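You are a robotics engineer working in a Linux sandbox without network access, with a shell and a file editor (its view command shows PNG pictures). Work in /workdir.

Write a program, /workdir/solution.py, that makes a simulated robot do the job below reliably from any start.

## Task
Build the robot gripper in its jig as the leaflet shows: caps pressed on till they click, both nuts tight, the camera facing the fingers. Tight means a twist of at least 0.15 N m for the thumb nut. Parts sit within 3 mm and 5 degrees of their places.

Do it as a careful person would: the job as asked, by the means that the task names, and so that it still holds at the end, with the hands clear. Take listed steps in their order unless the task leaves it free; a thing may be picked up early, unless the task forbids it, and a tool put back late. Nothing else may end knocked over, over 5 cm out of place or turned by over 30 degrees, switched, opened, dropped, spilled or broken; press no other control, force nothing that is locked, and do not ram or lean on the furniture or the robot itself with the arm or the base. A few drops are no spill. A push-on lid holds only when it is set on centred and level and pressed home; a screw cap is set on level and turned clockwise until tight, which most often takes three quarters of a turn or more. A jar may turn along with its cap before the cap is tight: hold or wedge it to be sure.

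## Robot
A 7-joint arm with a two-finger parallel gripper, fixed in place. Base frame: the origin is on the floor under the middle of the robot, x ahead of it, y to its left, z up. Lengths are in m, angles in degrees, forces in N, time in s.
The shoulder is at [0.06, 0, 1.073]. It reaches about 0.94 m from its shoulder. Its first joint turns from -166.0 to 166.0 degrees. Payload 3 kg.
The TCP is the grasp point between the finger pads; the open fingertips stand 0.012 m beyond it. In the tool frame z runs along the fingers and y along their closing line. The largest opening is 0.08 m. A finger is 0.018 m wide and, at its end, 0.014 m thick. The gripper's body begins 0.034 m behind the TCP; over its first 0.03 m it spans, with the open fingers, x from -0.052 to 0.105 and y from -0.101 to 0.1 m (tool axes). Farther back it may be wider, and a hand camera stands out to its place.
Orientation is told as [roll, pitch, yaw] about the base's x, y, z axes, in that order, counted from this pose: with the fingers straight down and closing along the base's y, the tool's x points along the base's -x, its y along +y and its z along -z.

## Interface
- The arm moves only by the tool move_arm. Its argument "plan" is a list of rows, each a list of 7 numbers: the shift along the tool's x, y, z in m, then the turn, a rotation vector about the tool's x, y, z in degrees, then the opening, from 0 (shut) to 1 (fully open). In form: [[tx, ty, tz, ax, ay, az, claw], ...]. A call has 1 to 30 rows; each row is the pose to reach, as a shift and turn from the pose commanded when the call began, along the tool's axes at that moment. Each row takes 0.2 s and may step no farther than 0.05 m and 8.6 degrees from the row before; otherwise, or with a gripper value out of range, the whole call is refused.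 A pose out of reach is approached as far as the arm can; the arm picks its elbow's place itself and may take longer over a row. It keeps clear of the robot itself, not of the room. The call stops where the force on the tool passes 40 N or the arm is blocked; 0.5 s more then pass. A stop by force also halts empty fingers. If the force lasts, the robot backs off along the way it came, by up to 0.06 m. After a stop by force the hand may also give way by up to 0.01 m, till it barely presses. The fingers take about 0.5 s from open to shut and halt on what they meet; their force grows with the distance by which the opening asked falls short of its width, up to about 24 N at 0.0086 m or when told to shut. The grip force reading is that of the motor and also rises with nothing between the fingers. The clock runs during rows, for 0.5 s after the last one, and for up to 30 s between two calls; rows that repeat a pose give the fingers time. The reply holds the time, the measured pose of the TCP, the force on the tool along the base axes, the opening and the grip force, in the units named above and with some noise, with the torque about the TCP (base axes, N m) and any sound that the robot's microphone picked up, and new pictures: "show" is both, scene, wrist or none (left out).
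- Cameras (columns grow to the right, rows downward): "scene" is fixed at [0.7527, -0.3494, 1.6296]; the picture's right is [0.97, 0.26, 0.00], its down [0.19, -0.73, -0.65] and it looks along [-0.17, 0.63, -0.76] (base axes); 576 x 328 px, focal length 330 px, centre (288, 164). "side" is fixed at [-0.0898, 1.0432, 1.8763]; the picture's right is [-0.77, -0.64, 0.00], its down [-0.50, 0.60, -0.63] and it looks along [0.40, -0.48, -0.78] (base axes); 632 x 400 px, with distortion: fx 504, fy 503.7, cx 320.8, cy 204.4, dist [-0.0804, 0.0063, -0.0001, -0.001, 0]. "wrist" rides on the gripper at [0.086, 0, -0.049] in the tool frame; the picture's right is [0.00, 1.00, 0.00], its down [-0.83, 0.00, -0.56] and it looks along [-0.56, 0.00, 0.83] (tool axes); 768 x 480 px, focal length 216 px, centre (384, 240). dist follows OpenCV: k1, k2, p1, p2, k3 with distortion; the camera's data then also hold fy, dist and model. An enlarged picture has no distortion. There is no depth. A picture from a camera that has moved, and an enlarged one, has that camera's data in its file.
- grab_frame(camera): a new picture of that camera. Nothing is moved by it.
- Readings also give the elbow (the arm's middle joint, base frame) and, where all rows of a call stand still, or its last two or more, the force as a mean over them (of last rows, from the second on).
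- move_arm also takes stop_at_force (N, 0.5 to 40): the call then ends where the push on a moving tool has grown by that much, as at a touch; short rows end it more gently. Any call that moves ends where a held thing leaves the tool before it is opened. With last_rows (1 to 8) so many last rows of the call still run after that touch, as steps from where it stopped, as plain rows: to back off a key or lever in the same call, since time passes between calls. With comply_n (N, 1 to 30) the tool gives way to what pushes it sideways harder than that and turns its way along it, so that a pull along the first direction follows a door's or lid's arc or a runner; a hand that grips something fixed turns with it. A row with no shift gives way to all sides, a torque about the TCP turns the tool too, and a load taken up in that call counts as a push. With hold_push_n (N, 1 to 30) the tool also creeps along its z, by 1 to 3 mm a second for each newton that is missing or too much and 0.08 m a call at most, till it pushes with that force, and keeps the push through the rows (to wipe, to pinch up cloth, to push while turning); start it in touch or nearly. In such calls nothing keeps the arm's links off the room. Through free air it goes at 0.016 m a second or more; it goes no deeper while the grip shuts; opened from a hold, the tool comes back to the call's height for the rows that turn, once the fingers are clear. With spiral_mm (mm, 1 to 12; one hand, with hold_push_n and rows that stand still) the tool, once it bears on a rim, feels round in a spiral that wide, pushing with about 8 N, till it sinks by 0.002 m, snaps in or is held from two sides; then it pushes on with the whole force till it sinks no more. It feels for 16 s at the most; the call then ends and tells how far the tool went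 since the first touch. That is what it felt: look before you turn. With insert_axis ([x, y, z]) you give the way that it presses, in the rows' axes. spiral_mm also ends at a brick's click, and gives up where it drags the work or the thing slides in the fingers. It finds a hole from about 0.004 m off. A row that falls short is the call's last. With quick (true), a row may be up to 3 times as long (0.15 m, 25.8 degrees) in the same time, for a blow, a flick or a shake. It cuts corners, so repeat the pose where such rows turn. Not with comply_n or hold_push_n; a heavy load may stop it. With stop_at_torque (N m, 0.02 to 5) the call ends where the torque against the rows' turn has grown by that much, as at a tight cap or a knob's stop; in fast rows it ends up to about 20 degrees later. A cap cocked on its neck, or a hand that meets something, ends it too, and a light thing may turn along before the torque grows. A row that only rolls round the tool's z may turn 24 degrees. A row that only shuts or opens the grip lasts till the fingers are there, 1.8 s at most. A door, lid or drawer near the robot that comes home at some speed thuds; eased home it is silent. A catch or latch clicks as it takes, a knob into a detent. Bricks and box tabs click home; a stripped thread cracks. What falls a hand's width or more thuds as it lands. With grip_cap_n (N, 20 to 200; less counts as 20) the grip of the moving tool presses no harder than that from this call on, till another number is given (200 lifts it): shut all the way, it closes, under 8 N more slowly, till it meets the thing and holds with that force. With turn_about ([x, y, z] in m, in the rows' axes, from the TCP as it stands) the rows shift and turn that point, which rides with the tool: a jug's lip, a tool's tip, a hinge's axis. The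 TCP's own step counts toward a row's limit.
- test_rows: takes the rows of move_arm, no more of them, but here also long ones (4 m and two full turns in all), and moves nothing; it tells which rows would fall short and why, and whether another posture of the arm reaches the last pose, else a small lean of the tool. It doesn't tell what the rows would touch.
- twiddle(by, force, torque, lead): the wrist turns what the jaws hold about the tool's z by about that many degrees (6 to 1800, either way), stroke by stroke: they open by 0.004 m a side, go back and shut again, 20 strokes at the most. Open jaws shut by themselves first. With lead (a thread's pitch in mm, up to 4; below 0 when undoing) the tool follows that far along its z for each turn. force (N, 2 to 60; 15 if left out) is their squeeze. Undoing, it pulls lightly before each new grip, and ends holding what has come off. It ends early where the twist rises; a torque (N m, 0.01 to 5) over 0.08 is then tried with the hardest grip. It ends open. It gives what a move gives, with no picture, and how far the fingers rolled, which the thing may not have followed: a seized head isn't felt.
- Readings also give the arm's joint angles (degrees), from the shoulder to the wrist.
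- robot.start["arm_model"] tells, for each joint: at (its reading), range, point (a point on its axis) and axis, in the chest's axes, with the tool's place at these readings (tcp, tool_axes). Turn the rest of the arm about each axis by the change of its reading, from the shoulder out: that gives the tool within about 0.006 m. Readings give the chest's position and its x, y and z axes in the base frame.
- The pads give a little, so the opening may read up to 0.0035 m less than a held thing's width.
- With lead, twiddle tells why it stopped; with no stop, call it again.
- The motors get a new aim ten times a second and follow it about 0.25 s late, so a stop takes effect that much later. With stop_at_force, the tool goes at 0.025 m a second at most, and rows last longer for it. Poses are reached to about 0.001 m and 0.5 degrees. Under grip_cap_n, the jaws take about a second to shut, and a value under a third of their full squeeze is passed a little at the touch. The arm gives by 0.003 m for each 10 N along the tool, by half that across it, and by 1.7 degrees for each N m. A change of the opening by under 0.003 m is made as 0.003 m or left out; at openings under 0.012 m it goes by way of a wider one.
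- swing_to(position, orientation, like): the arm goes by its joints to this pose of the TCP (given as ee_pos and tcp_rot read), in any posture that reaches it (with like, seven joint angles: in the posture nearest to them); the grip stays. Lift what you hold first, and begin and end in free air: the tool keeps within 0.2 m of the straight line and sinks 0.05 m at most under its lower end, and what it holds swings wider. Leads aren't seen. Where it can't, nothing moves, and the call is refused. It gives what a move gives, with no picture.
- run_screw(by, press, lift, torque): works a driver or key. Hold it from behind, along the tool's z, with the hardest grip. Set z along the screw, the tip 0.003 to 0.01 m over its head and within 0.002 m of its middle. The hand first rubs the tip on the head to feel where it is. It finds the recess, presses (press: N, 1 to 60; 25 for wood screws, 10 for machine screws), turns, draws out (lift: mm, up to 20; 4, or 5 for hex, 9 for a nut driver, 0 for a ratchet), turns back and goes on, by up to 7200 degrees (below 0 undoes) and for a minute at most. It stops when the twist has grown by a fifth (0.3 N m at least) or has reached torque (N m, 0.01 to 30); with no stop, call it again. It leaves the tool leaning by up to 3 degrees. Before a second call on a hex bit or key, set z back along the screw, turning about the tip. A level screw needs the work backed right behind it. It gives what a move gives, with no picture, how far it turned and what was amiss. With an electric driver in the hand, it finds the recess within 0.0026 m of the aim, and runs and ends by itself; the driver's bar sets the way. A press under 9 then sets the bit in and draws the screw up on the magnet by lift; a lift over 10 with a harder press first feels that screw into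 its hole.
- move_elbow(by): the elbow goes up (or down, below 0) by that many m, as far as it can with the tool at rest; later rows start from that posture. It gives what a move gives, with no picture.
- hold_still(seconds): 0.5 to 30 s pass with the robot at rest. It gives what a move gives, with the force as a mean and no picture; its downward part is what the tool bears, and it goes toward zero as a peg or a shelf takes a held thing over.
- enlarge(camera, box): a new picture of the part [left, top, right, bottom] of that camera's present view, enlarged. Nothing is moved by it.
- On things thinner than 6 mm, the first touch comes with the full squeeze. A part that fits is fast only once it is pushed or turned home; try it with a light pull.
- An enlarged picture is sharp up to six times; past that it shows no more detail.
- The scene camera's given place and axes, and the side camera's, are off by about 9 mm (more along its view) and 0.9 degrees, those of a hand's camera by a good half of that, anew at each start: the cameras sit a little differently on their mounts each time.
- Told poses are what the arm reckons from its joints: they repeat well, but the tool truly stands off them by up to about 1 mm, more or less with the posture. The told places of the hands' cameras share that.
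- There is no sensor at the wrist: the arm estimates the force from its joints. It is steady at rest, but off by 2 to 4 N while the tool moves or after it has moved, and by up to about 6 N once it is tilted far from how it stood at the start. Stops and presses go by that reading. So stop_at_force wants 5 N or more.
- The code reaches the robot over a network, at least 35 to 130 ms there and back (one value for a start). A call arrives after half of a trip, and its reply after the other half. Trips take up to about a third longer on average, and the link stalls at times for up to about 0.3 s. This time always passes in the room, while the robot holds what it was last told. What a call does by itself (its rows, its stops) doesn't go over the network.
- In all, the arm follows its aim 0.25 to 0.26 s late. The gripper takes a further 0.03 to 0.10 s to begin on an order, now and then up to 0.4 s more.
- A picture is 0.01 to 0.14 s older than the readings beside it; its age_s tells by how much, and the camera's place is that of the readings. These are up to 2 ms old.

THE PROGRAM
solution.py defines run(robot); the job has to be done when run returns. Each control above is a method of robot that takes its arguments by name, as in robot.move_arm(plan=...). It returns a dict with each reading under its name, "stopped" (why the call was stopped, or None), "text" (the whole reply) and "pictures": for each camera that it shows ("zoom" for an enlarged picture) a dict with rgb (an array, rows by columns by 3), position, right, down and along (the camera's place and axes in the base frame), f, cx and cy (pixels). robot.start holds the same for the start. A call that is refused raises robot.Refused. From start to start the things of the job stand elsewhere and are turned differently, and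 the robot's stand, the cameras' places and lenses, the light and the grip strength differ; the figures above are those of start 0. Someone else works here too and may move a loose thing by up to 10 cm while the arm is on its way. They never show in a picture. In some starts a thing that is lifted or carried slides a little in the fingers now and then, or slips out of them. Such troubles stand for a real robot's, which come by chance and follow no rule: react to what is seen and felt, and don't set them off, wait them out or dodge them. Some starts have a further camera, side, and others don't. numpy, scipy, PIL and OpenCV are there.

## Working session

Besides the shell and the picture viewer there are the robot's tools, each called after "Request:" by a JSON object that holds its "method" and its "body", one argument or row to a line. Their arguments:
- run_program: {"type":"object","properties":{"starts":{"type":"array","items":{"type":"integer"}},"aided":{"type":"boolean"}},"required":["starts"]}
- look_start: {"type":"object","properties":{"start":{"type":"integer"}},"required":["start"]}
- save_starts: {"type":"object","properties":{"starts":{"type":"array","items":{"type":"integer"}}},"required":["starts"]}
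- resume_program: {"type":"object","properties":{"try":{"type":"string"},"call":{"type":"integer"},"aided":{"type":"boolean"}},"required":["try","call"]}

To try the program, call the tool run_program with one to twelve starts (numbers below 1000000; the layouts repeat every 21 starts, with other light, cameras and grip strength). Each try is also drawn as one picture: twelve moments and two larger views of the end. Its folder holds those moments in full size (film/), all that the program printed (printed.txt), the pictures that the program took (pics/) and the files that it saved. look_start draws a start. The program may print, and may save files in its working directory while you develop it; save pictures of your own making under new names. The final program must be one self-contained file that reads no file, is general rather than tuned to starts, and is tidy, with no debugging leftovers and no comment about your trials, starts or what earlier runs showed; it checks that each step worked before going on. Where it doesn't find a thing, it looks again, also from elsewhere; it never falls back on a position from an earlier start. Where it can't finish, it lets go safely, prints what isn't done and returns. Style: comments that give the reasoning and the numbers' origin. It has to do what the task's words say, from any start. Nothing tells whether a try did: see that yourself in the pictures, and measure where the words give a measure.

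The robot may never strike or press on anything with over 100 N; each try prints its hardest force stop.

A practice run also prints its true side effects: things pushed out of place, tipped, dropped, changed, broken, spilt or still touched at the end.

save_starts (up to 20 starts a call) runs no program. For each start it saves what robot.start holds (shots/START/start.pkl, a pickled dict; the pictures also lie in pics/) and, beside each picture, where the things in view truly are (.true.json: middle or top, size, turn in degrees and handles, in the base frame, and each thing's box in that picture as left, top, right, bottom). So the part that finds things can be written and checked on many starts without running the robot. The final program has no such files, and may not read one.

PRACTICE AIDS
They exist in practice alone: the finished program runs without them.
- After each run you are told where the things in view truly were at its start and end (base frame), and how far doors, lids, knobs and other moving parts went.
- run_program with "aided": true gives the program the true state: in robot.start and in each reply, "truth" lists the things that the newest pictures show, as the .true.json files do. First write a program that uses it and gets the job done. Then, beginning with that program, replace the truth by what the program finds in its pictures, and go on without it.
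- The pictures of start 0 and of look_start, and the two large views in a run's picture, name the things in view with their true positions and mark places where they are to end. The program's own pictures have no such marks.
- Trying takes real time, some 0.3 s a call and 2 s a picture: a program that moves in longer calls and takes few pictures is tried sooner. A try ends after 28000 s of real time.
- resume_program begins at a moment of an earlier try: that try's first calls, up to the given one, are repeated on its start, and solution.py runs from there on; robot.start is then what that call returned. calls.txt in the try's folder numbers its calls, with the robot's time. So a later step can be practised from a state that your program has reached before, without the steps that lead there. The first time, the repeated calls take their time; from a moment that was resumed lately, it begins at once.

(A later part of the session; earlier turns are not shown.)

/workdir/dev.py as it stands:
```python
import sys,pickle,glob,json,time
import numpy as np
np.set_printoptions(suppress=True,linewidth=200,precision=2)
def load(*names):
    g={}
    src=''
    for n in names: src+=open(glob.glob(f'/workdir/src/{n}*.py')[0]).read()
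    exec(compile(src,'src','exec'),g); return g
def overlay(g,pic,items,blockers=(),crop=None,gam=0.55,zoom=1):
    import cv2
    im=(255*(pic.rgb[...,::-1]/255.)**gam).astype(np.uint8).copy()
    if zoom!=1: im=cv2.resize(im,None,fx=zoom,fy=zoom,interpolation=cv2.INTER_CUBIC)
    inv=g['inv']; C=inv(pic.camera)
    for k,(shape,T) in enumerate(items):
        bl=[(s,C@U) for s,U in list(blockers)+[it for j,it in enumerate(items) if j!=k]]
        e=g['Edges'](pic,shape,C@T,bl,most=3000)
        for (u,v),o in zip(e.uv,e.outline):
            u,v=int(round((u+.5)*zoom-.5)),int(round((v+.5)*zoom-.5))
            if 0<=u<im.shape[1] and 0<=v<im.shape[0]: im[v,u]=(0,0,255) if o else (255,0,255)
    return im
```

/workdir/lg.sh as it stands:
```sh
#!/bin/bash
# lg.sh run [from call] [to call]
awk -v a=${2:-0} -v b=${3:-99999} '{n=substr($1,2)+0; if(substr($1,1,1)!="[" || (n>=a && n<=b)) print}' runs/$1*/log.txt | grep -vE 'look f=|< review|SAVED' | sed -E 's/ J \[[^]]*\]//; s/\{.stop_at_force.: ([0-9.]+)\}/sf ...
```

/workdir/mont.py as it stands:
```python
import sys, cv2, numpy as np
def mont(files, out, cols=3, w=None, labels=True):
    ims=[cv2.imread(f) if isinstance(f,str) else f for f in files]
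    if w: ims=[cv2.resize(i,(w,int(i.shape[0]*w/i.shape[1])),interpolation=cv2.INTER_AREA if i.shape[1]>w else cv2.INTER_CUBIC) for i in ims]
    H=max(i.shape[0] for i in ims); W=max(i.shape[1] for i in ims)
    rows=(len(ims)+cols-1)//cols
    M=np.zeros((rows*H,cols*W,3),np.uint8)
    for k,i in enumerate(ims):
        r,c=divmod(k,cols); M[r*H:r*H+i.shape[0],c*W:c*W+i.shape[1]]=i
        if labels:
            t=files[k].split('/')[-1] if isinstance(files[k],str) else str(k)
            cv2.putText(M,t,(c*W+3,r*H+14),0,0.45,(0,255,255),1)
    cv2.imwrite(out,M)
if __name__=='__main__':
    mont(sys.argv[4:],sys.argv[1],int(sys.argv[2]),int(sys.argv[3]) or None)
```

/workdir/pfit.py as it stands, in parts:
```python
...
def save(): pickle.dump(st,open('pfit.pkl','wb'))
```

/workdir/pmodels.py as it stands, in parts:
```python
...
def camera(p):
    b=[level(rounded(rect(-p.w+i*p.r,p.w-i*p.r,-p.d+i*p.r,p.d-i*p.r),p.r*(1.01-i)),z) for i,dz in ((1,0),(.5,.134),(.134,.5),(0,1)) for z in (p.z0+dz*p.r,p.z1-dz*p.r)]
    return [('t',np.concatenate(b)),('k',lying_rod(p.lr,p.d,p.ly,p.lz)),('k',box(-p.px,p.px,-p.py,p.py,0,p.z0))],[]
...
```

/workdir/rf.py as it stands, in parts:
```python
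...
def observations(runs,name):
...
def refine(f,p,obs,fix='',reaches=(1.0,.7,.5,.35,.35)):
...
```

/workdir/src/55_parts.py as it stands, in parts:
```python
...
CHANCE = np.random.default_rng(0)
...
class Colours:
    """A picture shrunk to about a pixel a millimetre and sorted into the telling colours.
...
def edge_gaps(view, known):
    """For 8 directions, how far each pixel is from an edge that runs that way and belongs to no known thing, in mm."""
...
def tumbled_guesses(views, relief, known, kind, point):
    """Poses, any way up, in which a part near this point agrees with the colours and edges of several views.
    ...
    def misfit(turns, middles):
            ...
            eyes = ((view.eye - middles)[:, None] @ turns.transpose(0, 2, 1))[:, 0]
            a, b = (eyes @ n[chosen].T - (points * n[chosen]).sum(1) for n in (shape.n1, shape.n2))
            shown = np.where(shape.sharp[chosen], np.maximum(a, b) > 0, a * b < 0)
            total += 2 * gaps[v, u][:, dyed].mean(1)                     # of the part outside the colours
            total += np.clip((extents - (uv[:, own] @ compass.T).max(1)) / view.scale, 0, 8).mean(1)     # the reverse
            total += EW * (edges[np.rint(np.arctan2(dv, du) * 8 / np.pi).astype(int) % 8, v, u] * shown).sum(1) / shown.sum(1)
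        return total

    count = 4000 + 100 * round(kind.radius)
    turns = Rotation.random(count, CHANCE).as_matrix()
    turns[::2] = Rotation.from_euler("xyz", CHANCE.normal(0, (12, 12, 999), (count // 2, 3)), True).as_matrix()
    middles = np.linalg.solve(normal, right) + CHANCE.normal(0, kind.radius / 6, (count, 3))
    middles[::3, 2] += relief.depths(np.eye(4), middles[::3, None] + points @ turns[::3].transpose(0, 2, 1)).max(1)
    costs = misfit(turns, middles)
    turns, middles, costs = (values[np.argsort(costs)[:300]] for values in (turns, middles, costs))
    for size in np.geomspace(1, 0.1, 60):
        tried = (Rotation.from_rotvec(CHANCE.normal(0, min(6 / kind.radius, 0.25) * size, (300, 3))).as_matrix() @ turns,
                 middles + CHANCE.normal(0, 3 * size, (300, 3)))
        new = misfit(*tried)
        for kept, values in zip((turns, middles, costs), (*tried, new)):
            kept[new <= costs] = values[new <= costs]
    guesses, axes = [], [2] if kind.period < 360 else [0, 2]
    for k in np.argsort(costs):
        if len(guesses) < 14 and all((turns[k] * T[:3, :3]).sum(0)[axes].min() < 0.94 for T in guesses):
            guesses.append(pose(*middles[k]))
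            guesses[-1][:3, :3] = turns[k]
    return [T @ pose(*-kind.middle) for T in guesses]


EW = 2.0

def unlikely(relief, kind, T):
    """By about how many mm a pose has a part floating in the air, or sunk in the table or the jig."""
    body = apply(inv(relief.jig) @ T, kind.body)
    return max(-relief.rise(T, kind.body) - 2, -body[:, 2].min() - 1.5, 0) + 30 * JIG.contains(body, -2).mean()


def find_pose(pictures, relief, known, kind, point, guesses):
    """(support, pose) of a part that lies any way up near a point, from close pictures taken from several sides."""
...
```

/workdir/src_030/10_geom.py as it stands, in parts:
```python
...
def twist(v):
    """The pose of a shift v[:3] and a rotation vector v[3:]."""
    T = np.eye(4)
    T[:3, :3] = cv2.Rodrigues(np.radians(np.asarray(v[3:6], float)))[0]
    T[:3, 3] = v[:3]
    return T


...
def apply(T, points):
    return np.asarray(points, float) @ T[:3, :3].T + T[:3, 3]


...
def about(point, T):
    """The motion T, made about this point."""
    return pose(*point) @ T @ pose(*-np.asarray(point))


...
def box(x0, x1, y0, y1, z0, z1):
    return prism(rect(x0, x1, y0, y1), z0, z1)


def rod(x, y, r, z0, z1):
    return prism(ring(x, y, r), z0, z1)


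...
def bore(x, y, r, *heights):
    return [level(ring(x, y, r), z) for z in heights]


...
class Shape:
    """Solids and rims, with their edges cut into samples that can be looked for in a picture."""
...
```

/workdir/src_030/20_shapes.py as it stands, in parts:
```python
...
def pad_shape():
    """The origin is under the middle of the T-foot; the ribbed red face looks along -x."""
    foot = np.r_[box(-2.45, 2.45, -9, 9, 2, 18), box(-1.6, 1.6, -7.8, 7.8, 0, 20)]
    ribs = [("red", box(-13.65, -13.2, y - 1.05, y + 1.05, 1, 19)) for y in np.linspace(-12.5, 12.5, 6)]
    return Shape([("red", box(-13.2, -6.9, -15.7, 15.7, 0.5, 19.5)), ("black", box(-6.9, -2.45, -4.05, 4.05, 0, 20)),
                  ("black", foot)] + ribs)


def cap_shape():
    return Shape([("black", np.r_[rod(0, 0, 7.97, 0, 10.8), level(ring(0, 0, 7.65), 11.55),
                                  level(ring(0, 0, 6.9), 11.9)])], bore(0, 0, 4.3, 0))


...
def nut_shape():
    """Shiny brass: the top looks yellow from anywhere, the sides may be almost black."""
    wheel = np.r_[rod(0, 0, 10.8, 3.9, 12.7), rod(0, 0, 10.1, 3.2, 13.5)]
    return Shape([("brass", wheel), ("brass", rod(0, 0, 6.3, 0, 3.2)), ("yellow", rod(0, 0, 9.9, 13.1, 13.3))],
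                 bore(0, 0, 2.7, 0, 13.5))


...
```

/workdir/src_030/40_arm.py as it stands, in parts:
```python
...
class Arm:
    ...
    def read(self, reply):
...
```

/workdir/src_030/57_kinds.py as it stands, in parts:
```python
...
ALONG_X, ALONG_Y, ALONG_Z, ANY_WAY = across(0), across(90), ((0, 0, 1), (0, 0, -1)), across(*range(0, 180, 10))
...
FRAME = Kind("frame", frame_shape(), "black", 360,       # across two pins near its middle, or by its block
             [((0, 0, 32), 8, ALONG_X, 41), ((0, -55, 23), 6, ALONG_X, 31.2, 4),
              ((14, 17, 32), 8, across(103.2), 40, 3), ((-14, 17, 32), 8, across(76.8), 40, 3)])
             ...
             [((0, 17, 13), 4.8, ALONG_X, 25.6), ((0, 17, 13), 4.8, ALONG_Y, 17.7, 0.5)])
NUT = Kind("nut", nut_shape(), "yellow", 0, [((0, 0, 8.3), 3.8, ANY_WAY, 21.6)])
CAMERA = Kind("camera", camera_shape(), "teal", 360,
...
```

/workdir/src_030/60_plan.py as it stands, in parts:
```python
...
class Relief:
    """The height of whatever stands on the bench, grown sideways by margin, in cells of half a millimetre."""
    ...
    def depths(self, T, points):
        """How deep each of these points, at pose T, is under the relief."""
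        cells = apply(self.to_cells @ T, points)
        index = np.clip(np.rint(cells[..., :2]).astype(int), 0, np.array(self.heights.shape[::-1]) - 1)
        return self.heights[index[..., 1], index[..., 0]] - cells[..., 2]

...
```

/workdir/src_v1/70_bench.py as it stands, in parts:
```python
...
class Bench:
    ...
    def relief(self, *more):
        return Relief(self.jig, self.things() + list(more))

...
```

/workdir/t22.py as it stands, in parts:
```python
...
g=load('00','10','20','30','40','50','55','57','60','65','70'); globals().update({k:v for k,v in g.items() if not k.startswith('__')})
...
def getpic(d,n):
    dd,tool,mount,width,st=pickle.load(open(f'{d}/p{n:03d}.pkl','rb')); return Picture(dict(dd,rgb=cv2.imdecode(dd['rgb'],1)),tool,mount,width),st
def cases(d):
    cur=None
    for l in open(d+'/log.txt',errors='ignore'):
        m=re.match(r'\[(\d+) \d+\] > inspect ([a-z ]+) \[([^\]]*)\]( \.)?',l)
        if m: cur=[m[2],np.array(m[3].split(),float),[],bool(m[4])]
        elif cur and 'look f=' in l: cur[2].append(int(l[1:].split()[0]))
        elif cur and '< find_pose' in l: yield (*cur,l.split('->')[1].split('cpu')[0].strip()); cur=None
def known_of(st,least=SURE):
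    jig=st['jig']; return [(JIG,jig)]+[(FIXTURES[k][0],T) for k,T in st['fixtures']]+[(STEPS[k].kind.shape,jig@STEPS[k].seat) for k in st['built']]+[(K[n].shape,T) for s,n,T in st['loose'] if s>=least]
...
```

View /workdir/v/a.png

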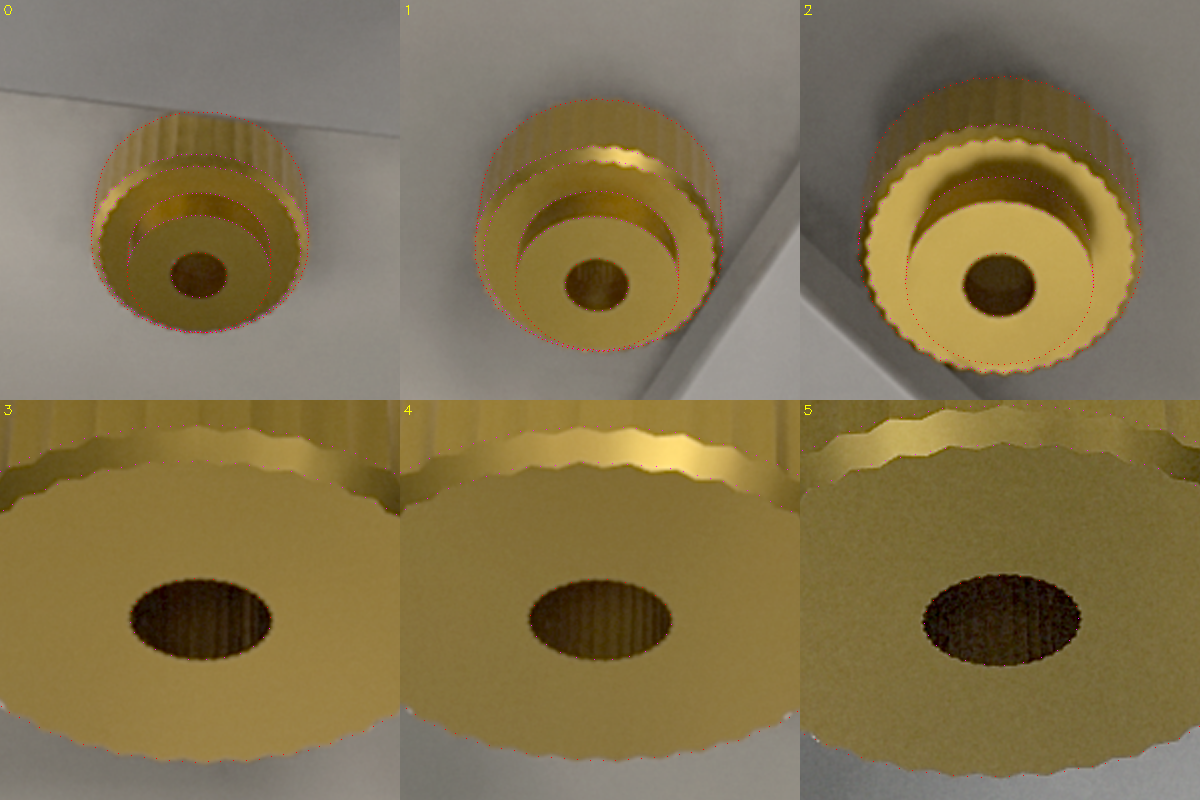

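```bash
cd /workdir && python - <<'E'
p='src/20_shapes.py'; s=open(p).read()
s=s.replace('''    wheel = np.r_[rod(0, 0, 10.8, 3.9, 12.7), rod(0, 0, 10.1, 3.2, 13.5)]
    return Shape([("brass", wheel), ("brass", rod(0, 0, 6.3, 0, 3.2)), ("yellow", rod(0, 0, 9.9, 13.1, 13.3))],
                 bore(0, 0, 2.7, 0, 13.5))''','''    wheel = np.r_[rod(0, 0, 10.85, 4.8, 12.9), rod(0, 0, 10.05, 3.9, 13.8)]
    return Shape([("brass", wheel), ("brass", rod(0, 0, 7, 0, 3.9)), ("yellow", rod(0, 0, 9.9, 13.4, 13.6))],
                 bore(0, 0, 2.7, 0, 13.8))''')
open(p,'w').write(s)
p='src/57_kinds.py'; s=open(p).read()
s=s.replace("[((0, 0, 8.3), 3.8, ANY_WAY, 21.6)]","[((0, 0, 8.8), 4.2, ANY_WAY, 21.6)]"); open(p,'w').write(s)
E
cat > t25.py <<'E'
from rf import *
def pad(p):
    foot=np.r_[box(p.f0,p.f1,-p.fw,p.fw,p.fz,20-p.fz),box(p.f0+p.c0,p.f1-p.c1,-p.fw2,p.fw2,p.z0,20-p.z0)]
    neck=np.r_[box(p.r1,p.f0,-p.nw,p.nw,p.nz,20-p.nz),box(p.r1,p.f0-p.nc,-p.nw2,p.nw2,p.z0,20-p.z0)]
    ribs=[("red",box(p.rb,p.r0,y-p.rw,y+p.rw,1,19)) for y in np.linspace(-p.ry,p.ry,6)]
    return [("red",box(p.r0,p.r1,-p.w,p.w,p.rz,20-p.rz)),("black",neck),("black",foot)]+ribs,[]
p0=dict(f0=-2.45,f1=2.45,fw=9,fz=2,c0=.85,c1=.85,fw2=7.8,z0=0,r1=-6.9,nw=4.9,nz=2,nc=.01,nw2=4,rb=-13.65,r0=-13.2,rw=1.05,ry=12.5,w=15.7,rz=.5)
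obs=observations(['030_start9'],'pad'); print(len(obs))
obs=[o for o in obs if o.how!='held'][::2][:40]
for o in obs:
    if o.T[2,2]<.5: o['sp']=np.array([1.5,1.5,1.5,.7,.7,3])
p=refine(pad,p0,obs,fix='nc f1',reaches=(1.2,1,.7,.5,.35,.35))
sh=Shape(*pad(p)); ims=[]
for o in sorted(obs,key=lambda o:-o.pic.f/np.linalg.norm(o.pic.camera[:3,3]-o.T[:3,3]))[:18:3]:
    T=o.T@about(o.mid,twist(o.x)); ims.append(overlay(g,o.pic,[(sh,T)],[o.pic.jaws]))
mont(ims,'v/a.png',2)
E
python t25.py
```

```text
46
f0=-2.44(0.04) fw=9.01(0.03) fz=2.07(0.05) c0=0.71(0.03) c1=0.89(0.03) fw2=7.86(0.03) z0=0.10(0.03) r1=-7.11(0.03) nw=5.10(0.04) nz=2.89(0.23) nw2=4.07(0.03) rb=-13.17(0.06) r0=-12.93(0.05) rw=1.09(0.02) ry=12.44(0.04) w=15.83(0.04) rz=0.44(0.03) | n 15 med 0.029
loose 15 mean [ 0.19  0.09  0.18  0.03 -0.24 -0.25] sd [0.5  0.24 0.74 0.09 0.41 0.52]
```

View /workdir/v/a.png

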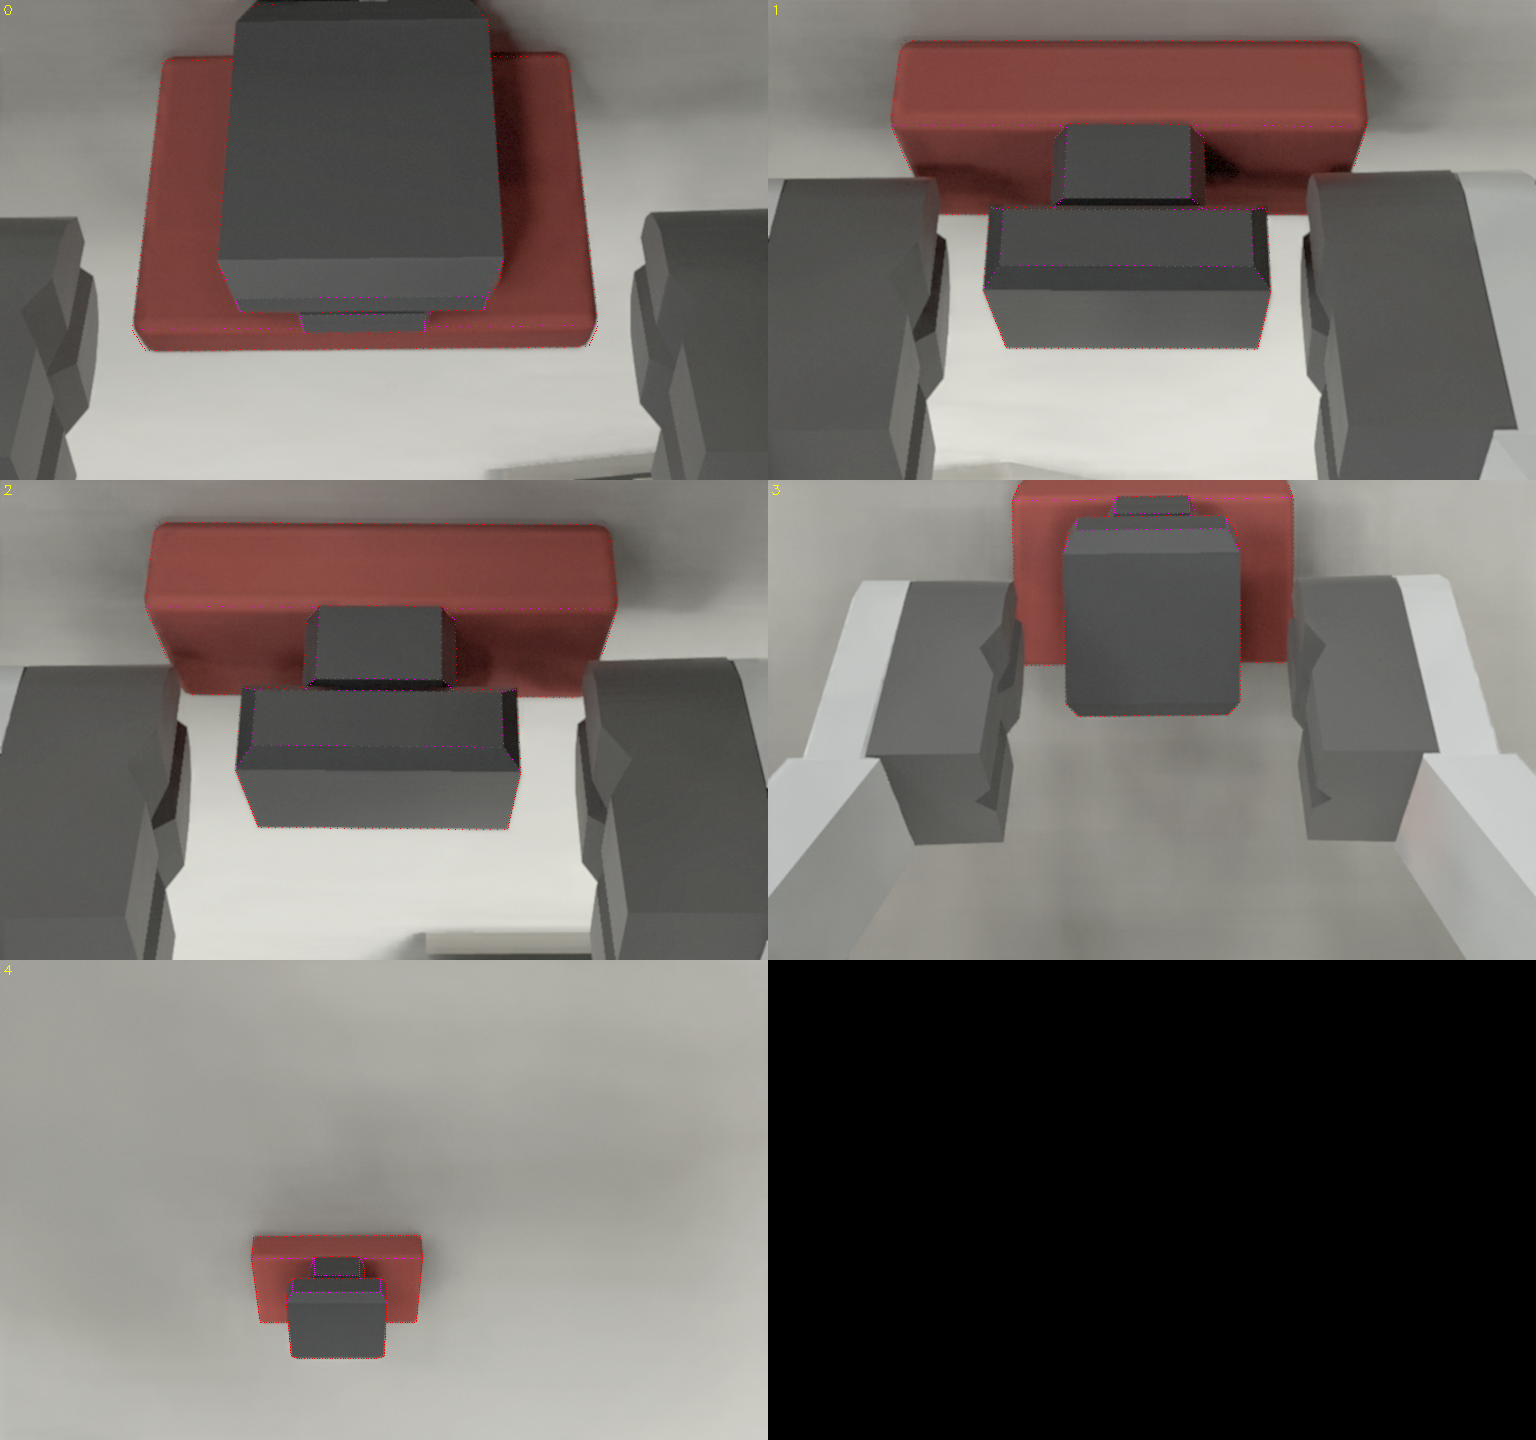

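```bash
cd /workdir && python - <<'E'
p='src/20_shapes.py'; s=open(p).read()
old=s[s.index('    ribs = [("red", box(-13.65'):s.index("def cap_shape")]
new='''    neck = np.r_[box(-7, -2.45, -5.05, 5.05, 2.3, 17.7), box(-7, -2.45, -4.05, 4.05, 0, 20)]
    ribs = [("red", box(-13.55, -13.1, y - 1.05, y + 1.05, 1, 19)) for y in np.linspace(-12.5, 12.5, 6)]
    return Shape([("red", box(-13.1, -7, -15.75, 15.75, 0.5, 19.5)), ("black", neck), ("black", foot)] + ribs)


'''
open(p,'w').write(s.replace(old,new))
p='src/55_parts.py'; s=open(p).read(); open(p,'w').write(s.replace("-body[:, 2].min() - 1.5, 0)","-body[:, 2].min() - 2, 0)"))
E
cat > t26.py <<'E'
from t22 import *
d='runs/030_start8'
for name,pt,ns,gd,old in cases(d):
    if ns[-1] not in (61,70,95,122,129,136,165,194,208): continue
    ps=[getpic(d,n) for n in ns]; st=ps[-1][1]; ps=[p for p,_ in ps]; jig=st['jig']; kn=known_of(st); rel=Relief(jig,kn); point=apply(jig,pt)
    near=[(s,T) for s,T in kn if np.linalg.norm(apply(T,s.corners)-point,axis=1).min()<150]
    if ns[-1]==61:
        p2=[getpic(d,n)[0] for n in (66,68,70)]; sup,T0=find_pose(p2,rel,kn,FRAME,point,[]); print(sup)
        v=Colours(ps[0],jig,kn); e=edge_gaps(v,near); cv2.imwrite('v/a.png',np.hstack([cv2.resize(ps[0].rgb[...,::-1],e.shape[:0:-1]),np.dstack([(e.min(0)<.01)*255]*2+[v.shows['black']*120])]).astype(np.uint8))
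    views=[Colours(p,jig,kn) for p in ps]; out=[]
    for rep in range(2):
        G=tumbled_guesses(views,rel,near,FRAME,point)
        er=[np.abs(apply(T,FRAME.shape.corners)-apply(T0,FRAME.shape.corners)).max() for T in G] or [999]
        out.append('%d:%.1f'%(np.argmin(er),min(er)))
    print(ns[-1],pt,out,flush=True)
E
python t26.py
```

```text
0.2763440860215054
61 [-32.  -30.1  28. ] ['10:101.9', '10:10.8']
70 [-27.3 -26.6  16. ] ['7:24.4', '4:86.9']
95 [-34.9 -32.5  40. ] ['13:104.4', '3:75.4']
122 [-32.1   2.9  40. ] ['1:93.3', '10:101.6']
129 [-23.5 -33.   16. ] ['7:51.7', '6:61.2']
136 [-10.7   4.7  16. ] ['9:102.1', '3:61.6']
165 [-36.6 -24.6  40. ] ['4:93.8', '4:94.5']
194 [-32.3 -12.4  24. ] ['6:97.6', '6:101.0']
208 [-9.2  9.8 16. ] ['11:113.1', '1:96.3']
```

View /workdir/v/a.png

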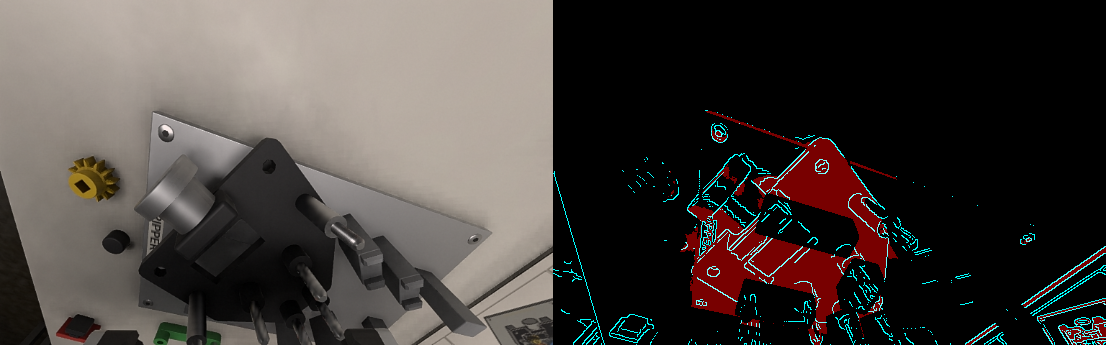

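```bash
cd /workdir && cat > t26.py <<'E'
from t22 import *
src=open('src/55_parts.py').read().replace("    count = 4000 +","    global MISFIT, START; MISFIT = misfit; START = np.linalg.solve(normal, right)\n    count = 4000 +")
exec(src,g); tumbled_guesses=g['tumbled_guesses']; g['EW']=float(os.environ.get('EW',2))
d='runs/030_start8'; T0=np.load('/tmp/T0.npy') if os.path.exists('/tmp/T0.npy') else None
for name,pt,ns,gd,old in cases(d):
    if ns[-1] not in (61,70,95,122,129,136): continue
    ps=[getpic(d,n) for n in ns]; st=ps[-1][1]; ps=[p for p,_ in ps]; jig=st['jig']; kn=known_of(st); rel=Relief(jig,kn); point=apply(jig,pt)
    near=[(s,T) for s,T in kn if np.linalg.norm(apply(T,s.corners)-point,axis=1).min()<150]
    while T0 is None:
        sup,T=find_pose([getpic(d,n)[0] for n in (66,68,70)],rel,kn,FRAME,point,[])
        if sup>.8: T0=T; np.save('/tmp/T0.npy',T0)
    views=[Colours(p,jig,kn) for p in ps]; out=[]
    c=lambda T:g['MISFIT'](T[None,:3,:3],apply(T,FRAME.middle)[None])[0]
    for rep in range(2):
        t=time.process_time(); G=tumbled_guesses(views,rel,near,FRAME,point)
        er=[np.abs(apply(T,FRAME.shape.corners)-apply(T0,FRAME.shape.corners)).max() for T in G] or [999]
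        out.append('rank %d err %.1f cost %.1f (best %.1f true %.1f)'%(np.argmin(er),min(er),c(G[np.argmin(er)]),c(G[0]),c(T0)))
    print(ns[-1],(g['START']-apply(T0,FRAME.middle)).round(),*out,'%.0fs'%(time.process_time()-t),flush=True)
E
python t26.py; EW=5 python t26.py
```

```text
61 [-11. -22. -50.] rank 0 err 4.1 cost 32.8 (best 32.8 true 28.8) rank 11 err 79.2 cost 40.7 (best 38.9 true 32.1) 5s
70 [-12. -24. -54.] rank 11 err 98.1 cost 39.1 (best 36.9 true 29.2) rank 13 err 85.0 cost 39.7 (best 37.0 true 30.5) 5s
95 [-11. -22. -49.] rank 0 err 2.8 cost 29.8 (best 29.8 true 28.8) rank 0 err 3.6 cost 32.1 (best 32.1 true 29.0) 5s
122 [-11. -14. -39.] rank 0 err 4.1 cost 32.4 (best 32.4 true 30.1) rank 0 err 3.3 cost 32.2 (best 32.2 true 30.6) 5s
129 [-11. -13. -45.] rank 0 err 20.0 cost 28.0 (best 28.0 true 40.5) rank 0 err 20.5 cost 25.9 (best 25.9 true 43.1) 5s
136 [ -8.  -3. -49.] rank 0 err 19.9 cost 32.2 (best 32.2 true 45.2) rank 0 err 22.2 cost 30.9 (best 30.9 true 45.2) 4s
61 [-11. -22. -50.] rank 0 err 5.2 cost 50.8 (best 50.8 true 41.3) rank 0 err 3.4 cost 49.5 (best 49.5 true 43.4) 5s
70 [-12. -24. -54.] rank 0 err 7.4 cost 56.6 (best 56.6 true 45.2) rank 11 err 83.5 cost 73.7 (best 71.4 true 49.1) 5s
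95 [-11. -22. -49.] rank 0 err 1.6 cost 46.8 (best 46.8 true 43.1) rank 0 err 4.5 cost 50.3 (best 50.3 true 42.2) 5s
122 [-11. -14. -39.] rank 0 err 1.0 cost 42.5 (best 42.5 true 45.4) rank 0 err 1.6 cost 46.6 (best 46.6 true 44.2) 5s
129 [-11. -13. -45.] rank 0 err 20.5 cost 45.5 (best 45.5 true 77.5) rank 0 err 19.3 cost 42.6 (best 42.6 true 76.7) 5s
136 [ -8.  -3. -49.] rank 0 err 20.0 cost 52.1 (best 52.1 true 80.3) rank 0 err 20.3 cost 47.5 (best 47.5 true 80.2) 5s
```

```bash
cd /workdir && python - <<'E'
p='src/55_parts.py'; s=open(p).read()
old=s[s.index("    count = 4000 +"):s.index("    guesses, axes = [], [2]")]
new='''    count = 4000 + 150 * round(kind.radius)  # half of them nearly upright, and three in four resting on something
    turns = Rotation.random(count, CHANCE).as_matrix()
    turns[::2] = Rotation.from_euler("xyz", CHANCE.normal(0, (12, 12, 999), (count // 2, 3)), True).as_matrix()
    middles = np.linalg.solve(normal, right) + CHANCE.normal(0, kind.radius / 5, (count, 3))
    lift = relief.depths(np.eye(4), middles[:, None] + points @ turns.transpose(0, 2, 1))
    middles[:, 2] += np.where(np.arange(count) < count / 4, 0, np.percentile(lift, 97, axis=1))
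    costs = misfit(turns, middles)
    for size in np.geomspace(1, 0.08, 100):
        best = np.argsort(costs)[:round(50 + 350 * size ** 1.5)]
        turns, middles, costs = turns[best], middles[best], costs[best]
        steps = CHANCE.normal(0, size, (6, len(best))).T * CHANCE.uniform(0.3, 1.5, (len(best), 1))
        tried = Rotation.from_rotvec(steps[:, :3] * 4 / kind.radius).as_matrix() @ turns, middles + 3 * steps[:, 3:]
        new = misfit(*tried)
        for kept, values in zip((turns, middles, costs), (*tried, new)):
            kept[new <= costs] = values[new <= costs]
'''
s=s.replace(old,new).replace("EW = 2.0","EW = 5.0"); open(p,'w').write(s)
E
sed -i 's/not in (61,70,95,122,129,136)/not in (61,70,95,122)/; s/range(2)/range(3)/' t26.py; EW=5 python t26.py & EW=10 python t26.py > /tmp/b.txt; wait; cat /tmp/b.txt
```

```text
61 [-11. -22. -50.] rank 0 err 4.9 cost 51.0 (best 51.0 true 41.3) rank 0 err 0.8 cost 41.9 (best 41.9 true 41.5) rank 0 err 9.5 cost 59.5 (best 59.5 true 45.1) 5s
70 [-12. -24. -54.] rank 0 err 2.0 cost 46.4 (best 46.4 true 43.7) rank 0 err 5.9 cost 54.6 (best 54.6 true 42.5) rank 0 err 4.5 cost 55.0 (best 55.0 true 47.2) 4s
95 [-11. -22. -49.] rank 0 err 3.5 cost 50.2 (best 50.2 true 43.0) rank 0 err 1.0 cost 44.3 (best 44.3 true 44.5) rank 0 err 6.4 cost 52.8 (best 52.8 true 43.3) 4s
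122 [-11. -14. -39.] rank 0 err 3.6 cost 50.8 (best 50.8 true 51.3) rank 0 err 3.4 cost 51.1 (best 51.1 true 49.4) rank 0 err 1.4 cost 43.2 (best 43.2 true 46.8) 5s
61 [-11. -22. -50.] rank 0 err 1.9 cost 70.4 (best 70.4 true 63.1) rank 0 err 10.4 cost 90.6 (best 90.6 true 65.1) rank 0 err 2.3 cost 82.8 (best 82.8 true 70.7) 5s
70 [-12. -24. -54.] rank 0 err 3.5 cost 86.5 (best 86.5 true 71.6) rank 0 err 8.9 cost 100.5 (best 100.5 true 68.2) rank 0 err 3.1 cost 90.1 (best 90.1 true 78.1) 4s
95 [-11. -22. -49.] rank 0 err 1.0 cost 67.6 (best 67.6 true 65.7) rank 0 err 4.5 cost 84.2 (best 84.2 true 69.1) rank 0 err 0.7 cost 67.5 (best 67.5 true 68.3) 4s
122 [-11. -14. -39.] rank 0 err 1.5 cost 70.8 (best 70.8 true 80.1) rank 0 err 1.5 cost 69.9 (best 69.9 true 75.9) rank 0 err 1.6 cost 66.4 (best 66.4 true 74.3) 5s
```

```bash
cd /workdir && python - <<'E'
p='src/55_parts.py'; s=open(p).read()
old=s[s.index("    for size in np.geomspace(1, 0.08, 100):"):s.index("    guesses, axes = [], [2]")]
new='''    for size in np.geomspace(1, 0.1, 60):
        order = np.argsort(costs)
        k = np.r_[order[:round(50 + 300 * size)], np.repeat(order[:5], 25)]      # the best get more tries
        steps = CHANCE.normal(0, size, (len(k), 6)) * CHANCE.uniform(0.2, 1.5, (len(k), 1))
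        tried = Rotation.from_rotvec(steps[:, :3] * 4 / kind.radius).as_matrix() @ turns[k], middles[k] + 3 * steps[:, 3:]
        for j, cost in enumerate(misfit(*tried)):
            if cost < costs[k[j]]:
                turns[k[j]], middles[k[j]], costs[k[j]] = tried[0][j], tried[1][j], cost
'''
s=s.replace(old,new); open(p,'w').write(s)
E
EW=5 python t26.py & python t22.py '030_start1' 030_start14 '030_start7' 027_start3 027_start8 > /tmp/b.txt; wait; cat /tmp/b.txt
```

```text
61 [-11. -22. -50.] rank 0 err 0.4 cost 40.6 (best 40.6 true 41.3) rank 0 err 0.4 cost 42.7 (best 42.7 true 43.0) rank 0 err 0.3 cost 44.0 (best 44.0 true 44.6) 5s
70 [-12. -24. -54.] rank 0 err 0.4 cost 43.7 (best 43.7 true 45.2) rank 0 err 0.6 cost 44.8 (best 44.8 true 44.9) rank 0 err 1.0 cost 43.1 (best 43.1 true 43.2) 6s
95 [-11. -22. -49.] rank 0 err 0.4 cost 38.1 (best 38.1 true 39.1) rank 0 err 0.3 cost 44.7 (best 44.7 true 45.9) rank 0 err 0.5 cost 40.9 (best 40.9 true 42.6) 5s
122 [-11. -14. -39.] rank 0 err 1.1 cost 43.0 (best 43.0 true 46.8) rank 0 err 1.1 cost 41.4 (best 41.4 true 45.1) rank 0 err 1.4 cost 39.4 (best 39.4 true 44.7) 5s
030_start1 48 pad  old (0.85, [ 63.1 181.2 0.5 43.3 0.2]) new 0.82 [ 63.  181.4   0.1  43.5   0.2] 6s
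030_start1 93 servo  old (0.92, [-222.5 -50.4 -0.2 44.4 0.1]) new 0.92 [-222.5  -50.4   -0.3   44.4    0.1] 7s
030_start1 127 pinion  old (0.81, [-128.6 -43.5 0.3 177.9 0.1]) new 0.80 [-128.6  -43.5    0.3  -92.1    0.1] 7s
030_start1 303 blue finger  old (0.96, [-308.1 46.5 -1.2 -117.6 0.5]) new 0.96 [-308.1   46.5   -1.2 -117.6    0.5] 8s
030_start1 434 pad G old (0.75, [ -33.3 125.2 67. -178.1 2.5]) new 0.76 [ -33.1  125.1   66.8 -178.     2. ] 6s
030_start14 296 pad G old (0.66, [ 30.5 123.3 65.5 -1.6 0.3]) new 0.48 [  15.4  121.5   72.6 -179.6   22.3] 5s
030_start14 327 pad G old (0.75, [ -33.5 125.9 65.6 -177.2 0.5]) new 0.73 [ -33.4  125.9   65.6 -177.1    0.9] 5s
030_start14 362 nut  old (0.76, [ 99.6 -53.6 -4.6 46.9 0.6]) new 0.74 [ 99.6 -53.5  13.2 -86.7 179.7] 5s
030_start14 407 nut  old (0.73, [ 99.5 -53.3 -4.5 44. 0.4]) new 0.75 [ 99.5 -53.3  13.2  73.3 179.6] 5s
030_start7 131 blue gear link  old (0.87, [-468.1 -48.5 0.1 -124.6 0.2]) new 0.87 [-468.1  -48.5    0.1 -124.6    0.2] 8s
030_start7 148 blue gear link  old (0.85, [-390.3 -79.6 0. -136.9 0.2]) new 0.85 [-390.3  -79.6    0.  -136.9    0.2] 8s
030_start7 165 blue gear link  old (0.85, [-338.8 -60.4 -0.1 -159.9 0.2]) new 0.85 [-338.8  -60.4   -0.1 -159.9    0.2] 8s
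030_start7 342 pad G old (0.71, [ 33.2 126.6 67.2 -3.2 1.2]) new 0.77 [ 32.8 126.3  87.   -3.5 178.4] 6s
030_start7 372 pad G old (0.78, [ -31.3 125.6 67.2 -178.6 2.4]) new 0.77 [ -31.1  125.5   67.1 -178.5    1.8] 6s
027_start3 345 cover  old (0.83, [388.1 10.5 -0.1 58. 0.1]) new 0.83 [388.1  10.5  -0.1  58.    0.1] 8s
027_start8 86 servo  old (0.85, [-181. -5.4 -0.4 34.5 0.2]) new 0.86 [-181.    -5.4   -0.4   34.5    0.2] 8s
027_start8 119 pinion  old (0.82, [-106.7 -129.3 0.3 134.5 0.1]) new 0.82 [-106.7 -129.3    0.3  134.5    0.1] 7s
027_start8 205 orange finger  old (0.94, [ 107.2 170. -0.6 -175.9 0.4]) new 0.94 [ 107.2  170.    -0.6 -175.9    0.4] 9s
027_start8 238 guide link  old (0.87, [ 70.9 167. 0.2 -172.8 0.1]) new 0.87 [  70.9  167.     0.2 -172.8    0.1] 7s
```

```bash
cd /workdir && for s in 1 2 5 6 7 9 10 11 12 13 14; do echo "-- $s"; W=170 ./lg.sh 030_start$s | grep -aE -A1 'SITS pad|< check .* pad' | grep -aE 'SITS|fit sup|check' | cut -c1-120 | sed 's/err.*//'; done | head -90
```

```text
-- 1
[411 1051] SITS pad True [-0.2 -0.63 0.43] yaw 0.0 tilt 3.4
[411 1051] < check right pad -> True
[411 1051] fit sup 0.82 share 0.78 n 386 x [-0.6 -0.29 0.43 -2.1 -2.65 0.05] 
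[428 1088] SITS pad False [-0.3 2.04 1.57] yaw -0.0 tilt 3.2
[434 1103] SITS pad True [-0.37 0.48 0.1 ] yaw 0.2 tilt 2.6
[434 1103] < check left pad -> True
[434 1103] fit sup 0.82 share 0.83 n 472 x [-1.19 -1.69 1.57 2.18 2.39 -0.01] 
[293 843] SITS pad False [-0.49 -1.8 1.87] yaw -0.0 tilt 0.8
[299 859] SITS pad True [-0.41 -0.2 0.76] yaw -0.1 tilt 0.3
[299 859] < check right pad -> True
[299 859] fit sup 0.74 share 0.74 n 456 x [-1.63 -0.92 1.87 -0.7 -0.32 -0.02] 
[317 904] SITS pad True [-0.22 1.28 1.28] yaw -0.1 tilt 2.7
[317 904] < check left pad -> True
[317 904] fit sup 0.84 share 0.79 n 447 x [-0.72 -1.08 1.28 1.84 2.01 -0.09] 
[401 1019] SITS pad False [-0.29 -1.88 1.77] yaw -0.7 tilt 2.0
[407 1033] SITS pad True [-0.24 -0.21 0.68] yaw -0.7 tilt 1.7
[407 1033] < check right pad -> True
[407 1033] fit sup 0.80 share 0.74 n 449 x [-1.54 -1.12 1.77 -1.6 -1.29 -0.71] 
[429 1089] SITS pad False [-0.26 0.34 2.98] yaw 0.7 tilt 1.7
[435 1103] SITS pad True [-0.49 -0.01 0.12] yaw 0.5 tilt 2.0
[435 1103] < check left pad -> True
[435 1103] fit sup 0.70 share 0.66 n 380 x [-0.05 -0.42 2.98 1.71 0.33 0.73] 
[337 903] SITS pad False [ 0.29 -1.84 2.02] yaw -0.2 tilt 0.3
[343 919] SITS pad True [ 0.19 -0.19 0.36] yaw -0.2 tilt 0.2
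[343 919] < check right pad -> True
[343 919] fit sup 0.80 share 0.75 n 433 x [-1.13 -1.48 2.02 -0.29 -0.09 -0.16] 
[360 968] SITS pad False [-0.18 1.11 4.32] yaw 0.6 tilt 1.9
[366 983] SITS pad True [-0.22 -0.12 0.15] yaw 0.4 tilt 2.0
[366 983] < check left pad -> True
[366 983] fit sup 0.71 share 0.73 n 433 x [-0.64 -0.92 4.32 1.91 0.29 0.6 ] 
[318 863] SITS pad True [-0.18 -1.24 1.15] yaw 0.2 tilt 3.1
[318 863] < check right pad -> True
[318 863] fit sup 0.83 share 0.75 n 425 x [-1.02 -0.73 1.15 -2.13 -2.3 0.17] 
[335 902] SITS pad False [-0.33 0.64 3.28] yaw 0.4 tilt 2.0
[341 919] SITS pad True [-0.51 -0.41 -0.11] yaw 0.4 tilt 2.0
[341 919] < check left pad -> True
[341 919] fit sup 0.74 share 0.73 n 437 x [-0.21 -0.69 3.28 2. 0.22 0.42] 
[296 849] SITS pad True [ 0.27 -0.05 -0.02] yaw -1.8 tilt 0.2
[296 849] < check right pad -> True
[296 849] fit sup 0.56 share 0.61 n 413 x [ 0.03 0.16 7.14 2.27 0.98 -1.65] 
[321 910] SITS pad False [0.44 1.69 1.84] yaw 0.2 tilt 0.3
[327 924] SITS pad True [0.56 0.24 0.44] yaw 0.3 tilt 0.5
[327 924] < check left pad -> True
[327 924] fit sup 0.78 share 0.72 n 419 x [-1.47 -0.95 1.84 0.06 0.24 0.24] 
-- 2
[386 1069] SITS pad False [-0.3 -2.24 1.84] yaw 0.0 tilt 3.2
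[392 1086] SITS pad True [-0.11 -0.78 0.49] yaw -0.1 tilt 2.7
[392 1086] < check right pad -> True
[392 1086] fit sup 0.80 share 0.77 n 477 x [-1.8 -1.38 1.84 -2.34 -2.19 0.03] 
[431 1276] SITS pad False [ 3.02 -0.37 0.9 ] yaw 2.3 tilt 0.6
[431 1276] < check left pad -> False
[431 1276] fit sup 0.34 share 0.32 n 221 x [ 0.98 -0.35 8.82 0.11 -0.06 2.12] 
[467 1393] SITS pad False [0.12 2.24 2.25] yaw -0.2 tilt 0.1
[473 1409] SITS pad True [0.12 0.15 0.76] yaw -0.3 tilt 0.5
[473 1409] < check left pad -> True
[473 1409] fit sup 0.70 share 0.70 n 417 x [-1.63 -1.55 2.24 -0.1 0.06 -0.23] 
-- 5
[524 1280] SITS pad False [-0.38 -0.66 4.28] yaw -0.1 tilt 3.3
[530 1296] SITS pad True [-0.07 -0.18 0.06] yaw -0.1 tilt 3.1
[530 1296] < check right pad -> True
[530 1296] fit sup 0.66 share 0.68 n 400 x [-0.75 -0.16 4.28 0.47 -3.26 -0.01] 
[546 1339] SITS pad False [-0.46 2.09 2.03] yaw 0.2 tilt 1.5
[552 1355] SITS pad True [-0.72 0.66 0.52] yaw 0.2 tilt 0.8
[552 1355] < check left pad -> True
[552 1355] fit sup 0.78 share 0.77 n 456 x [-1.11 -1.83 2.03 1.05 1.06 0.23] 
-- 6
[295 803] SITS pad True [-0.21 -0.72 0.62] yaw 0.3 tilt 3.0
[295 803] < check right pad -> True
[295 803] fit sup 0.82 share 0.78 n 386 x [-0.67 -0.34 0.62 -1.72 -2.47 0.31] 
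[315 846] SITS pad False [0.15 2.04 2.27] yaw 0.0 tilt 0.4
[321 861] SITS pad True [0.18 0.36 0.61] yaw -0.3 tilt 0.4
[321 861] < check left pad -> True
[321 861] fit sup 0.71 share 0.69 n 422 x [-1.52 -1.37 2.28 -0.32 0.24 0.02] 
-- 7
[336 912] SITS pad False [-0.21 -1.78 2.11] yaw -0.5 tilt 1.5
[342 927] SITS pad True [-0.4 -0.3 0.73] yaw -0.5 tilt 1.2
[342 927] < check right pad -> True
[342 927] fit sup 0.82 share 0.80 n 460 x [-1.46 -1.04 2.11 -1.08 -1.1 -0.47] 
[366 1041] SITS pad False [-0.29 1.8 1.84] yaw 0.1 tilt 2.9
[372 1057] SITS pad True [-0.35 -0.03 -0.06] yaw 0.2 tilt 2.3
[372 1057] < check left pad -> True
[372 1057] fit sup 0.80 share 0.80 n 479 x [-1.04 -1.5 1.84 1.97 2.19 0.11] 
-- 9
[340 964] SITS pad False [-0.36 -1.33 2.96] yaw 0.1 tilt 2.5
[346 981] SITS pad True [ 0.19 -0.9 0.24] yaw 0.4 tilt 3.3
[346 981] < check right pad -> True
[346 981] fit sup 0.73 share 0.72 n 441 x [-1.2 -0.67 2.96 -0.84 -2.38 0.1 ] 
-- 10
[293 843] SITS pad False [-0.49 -1.8 1.87] yaw -0.0 tilt 0.8
```

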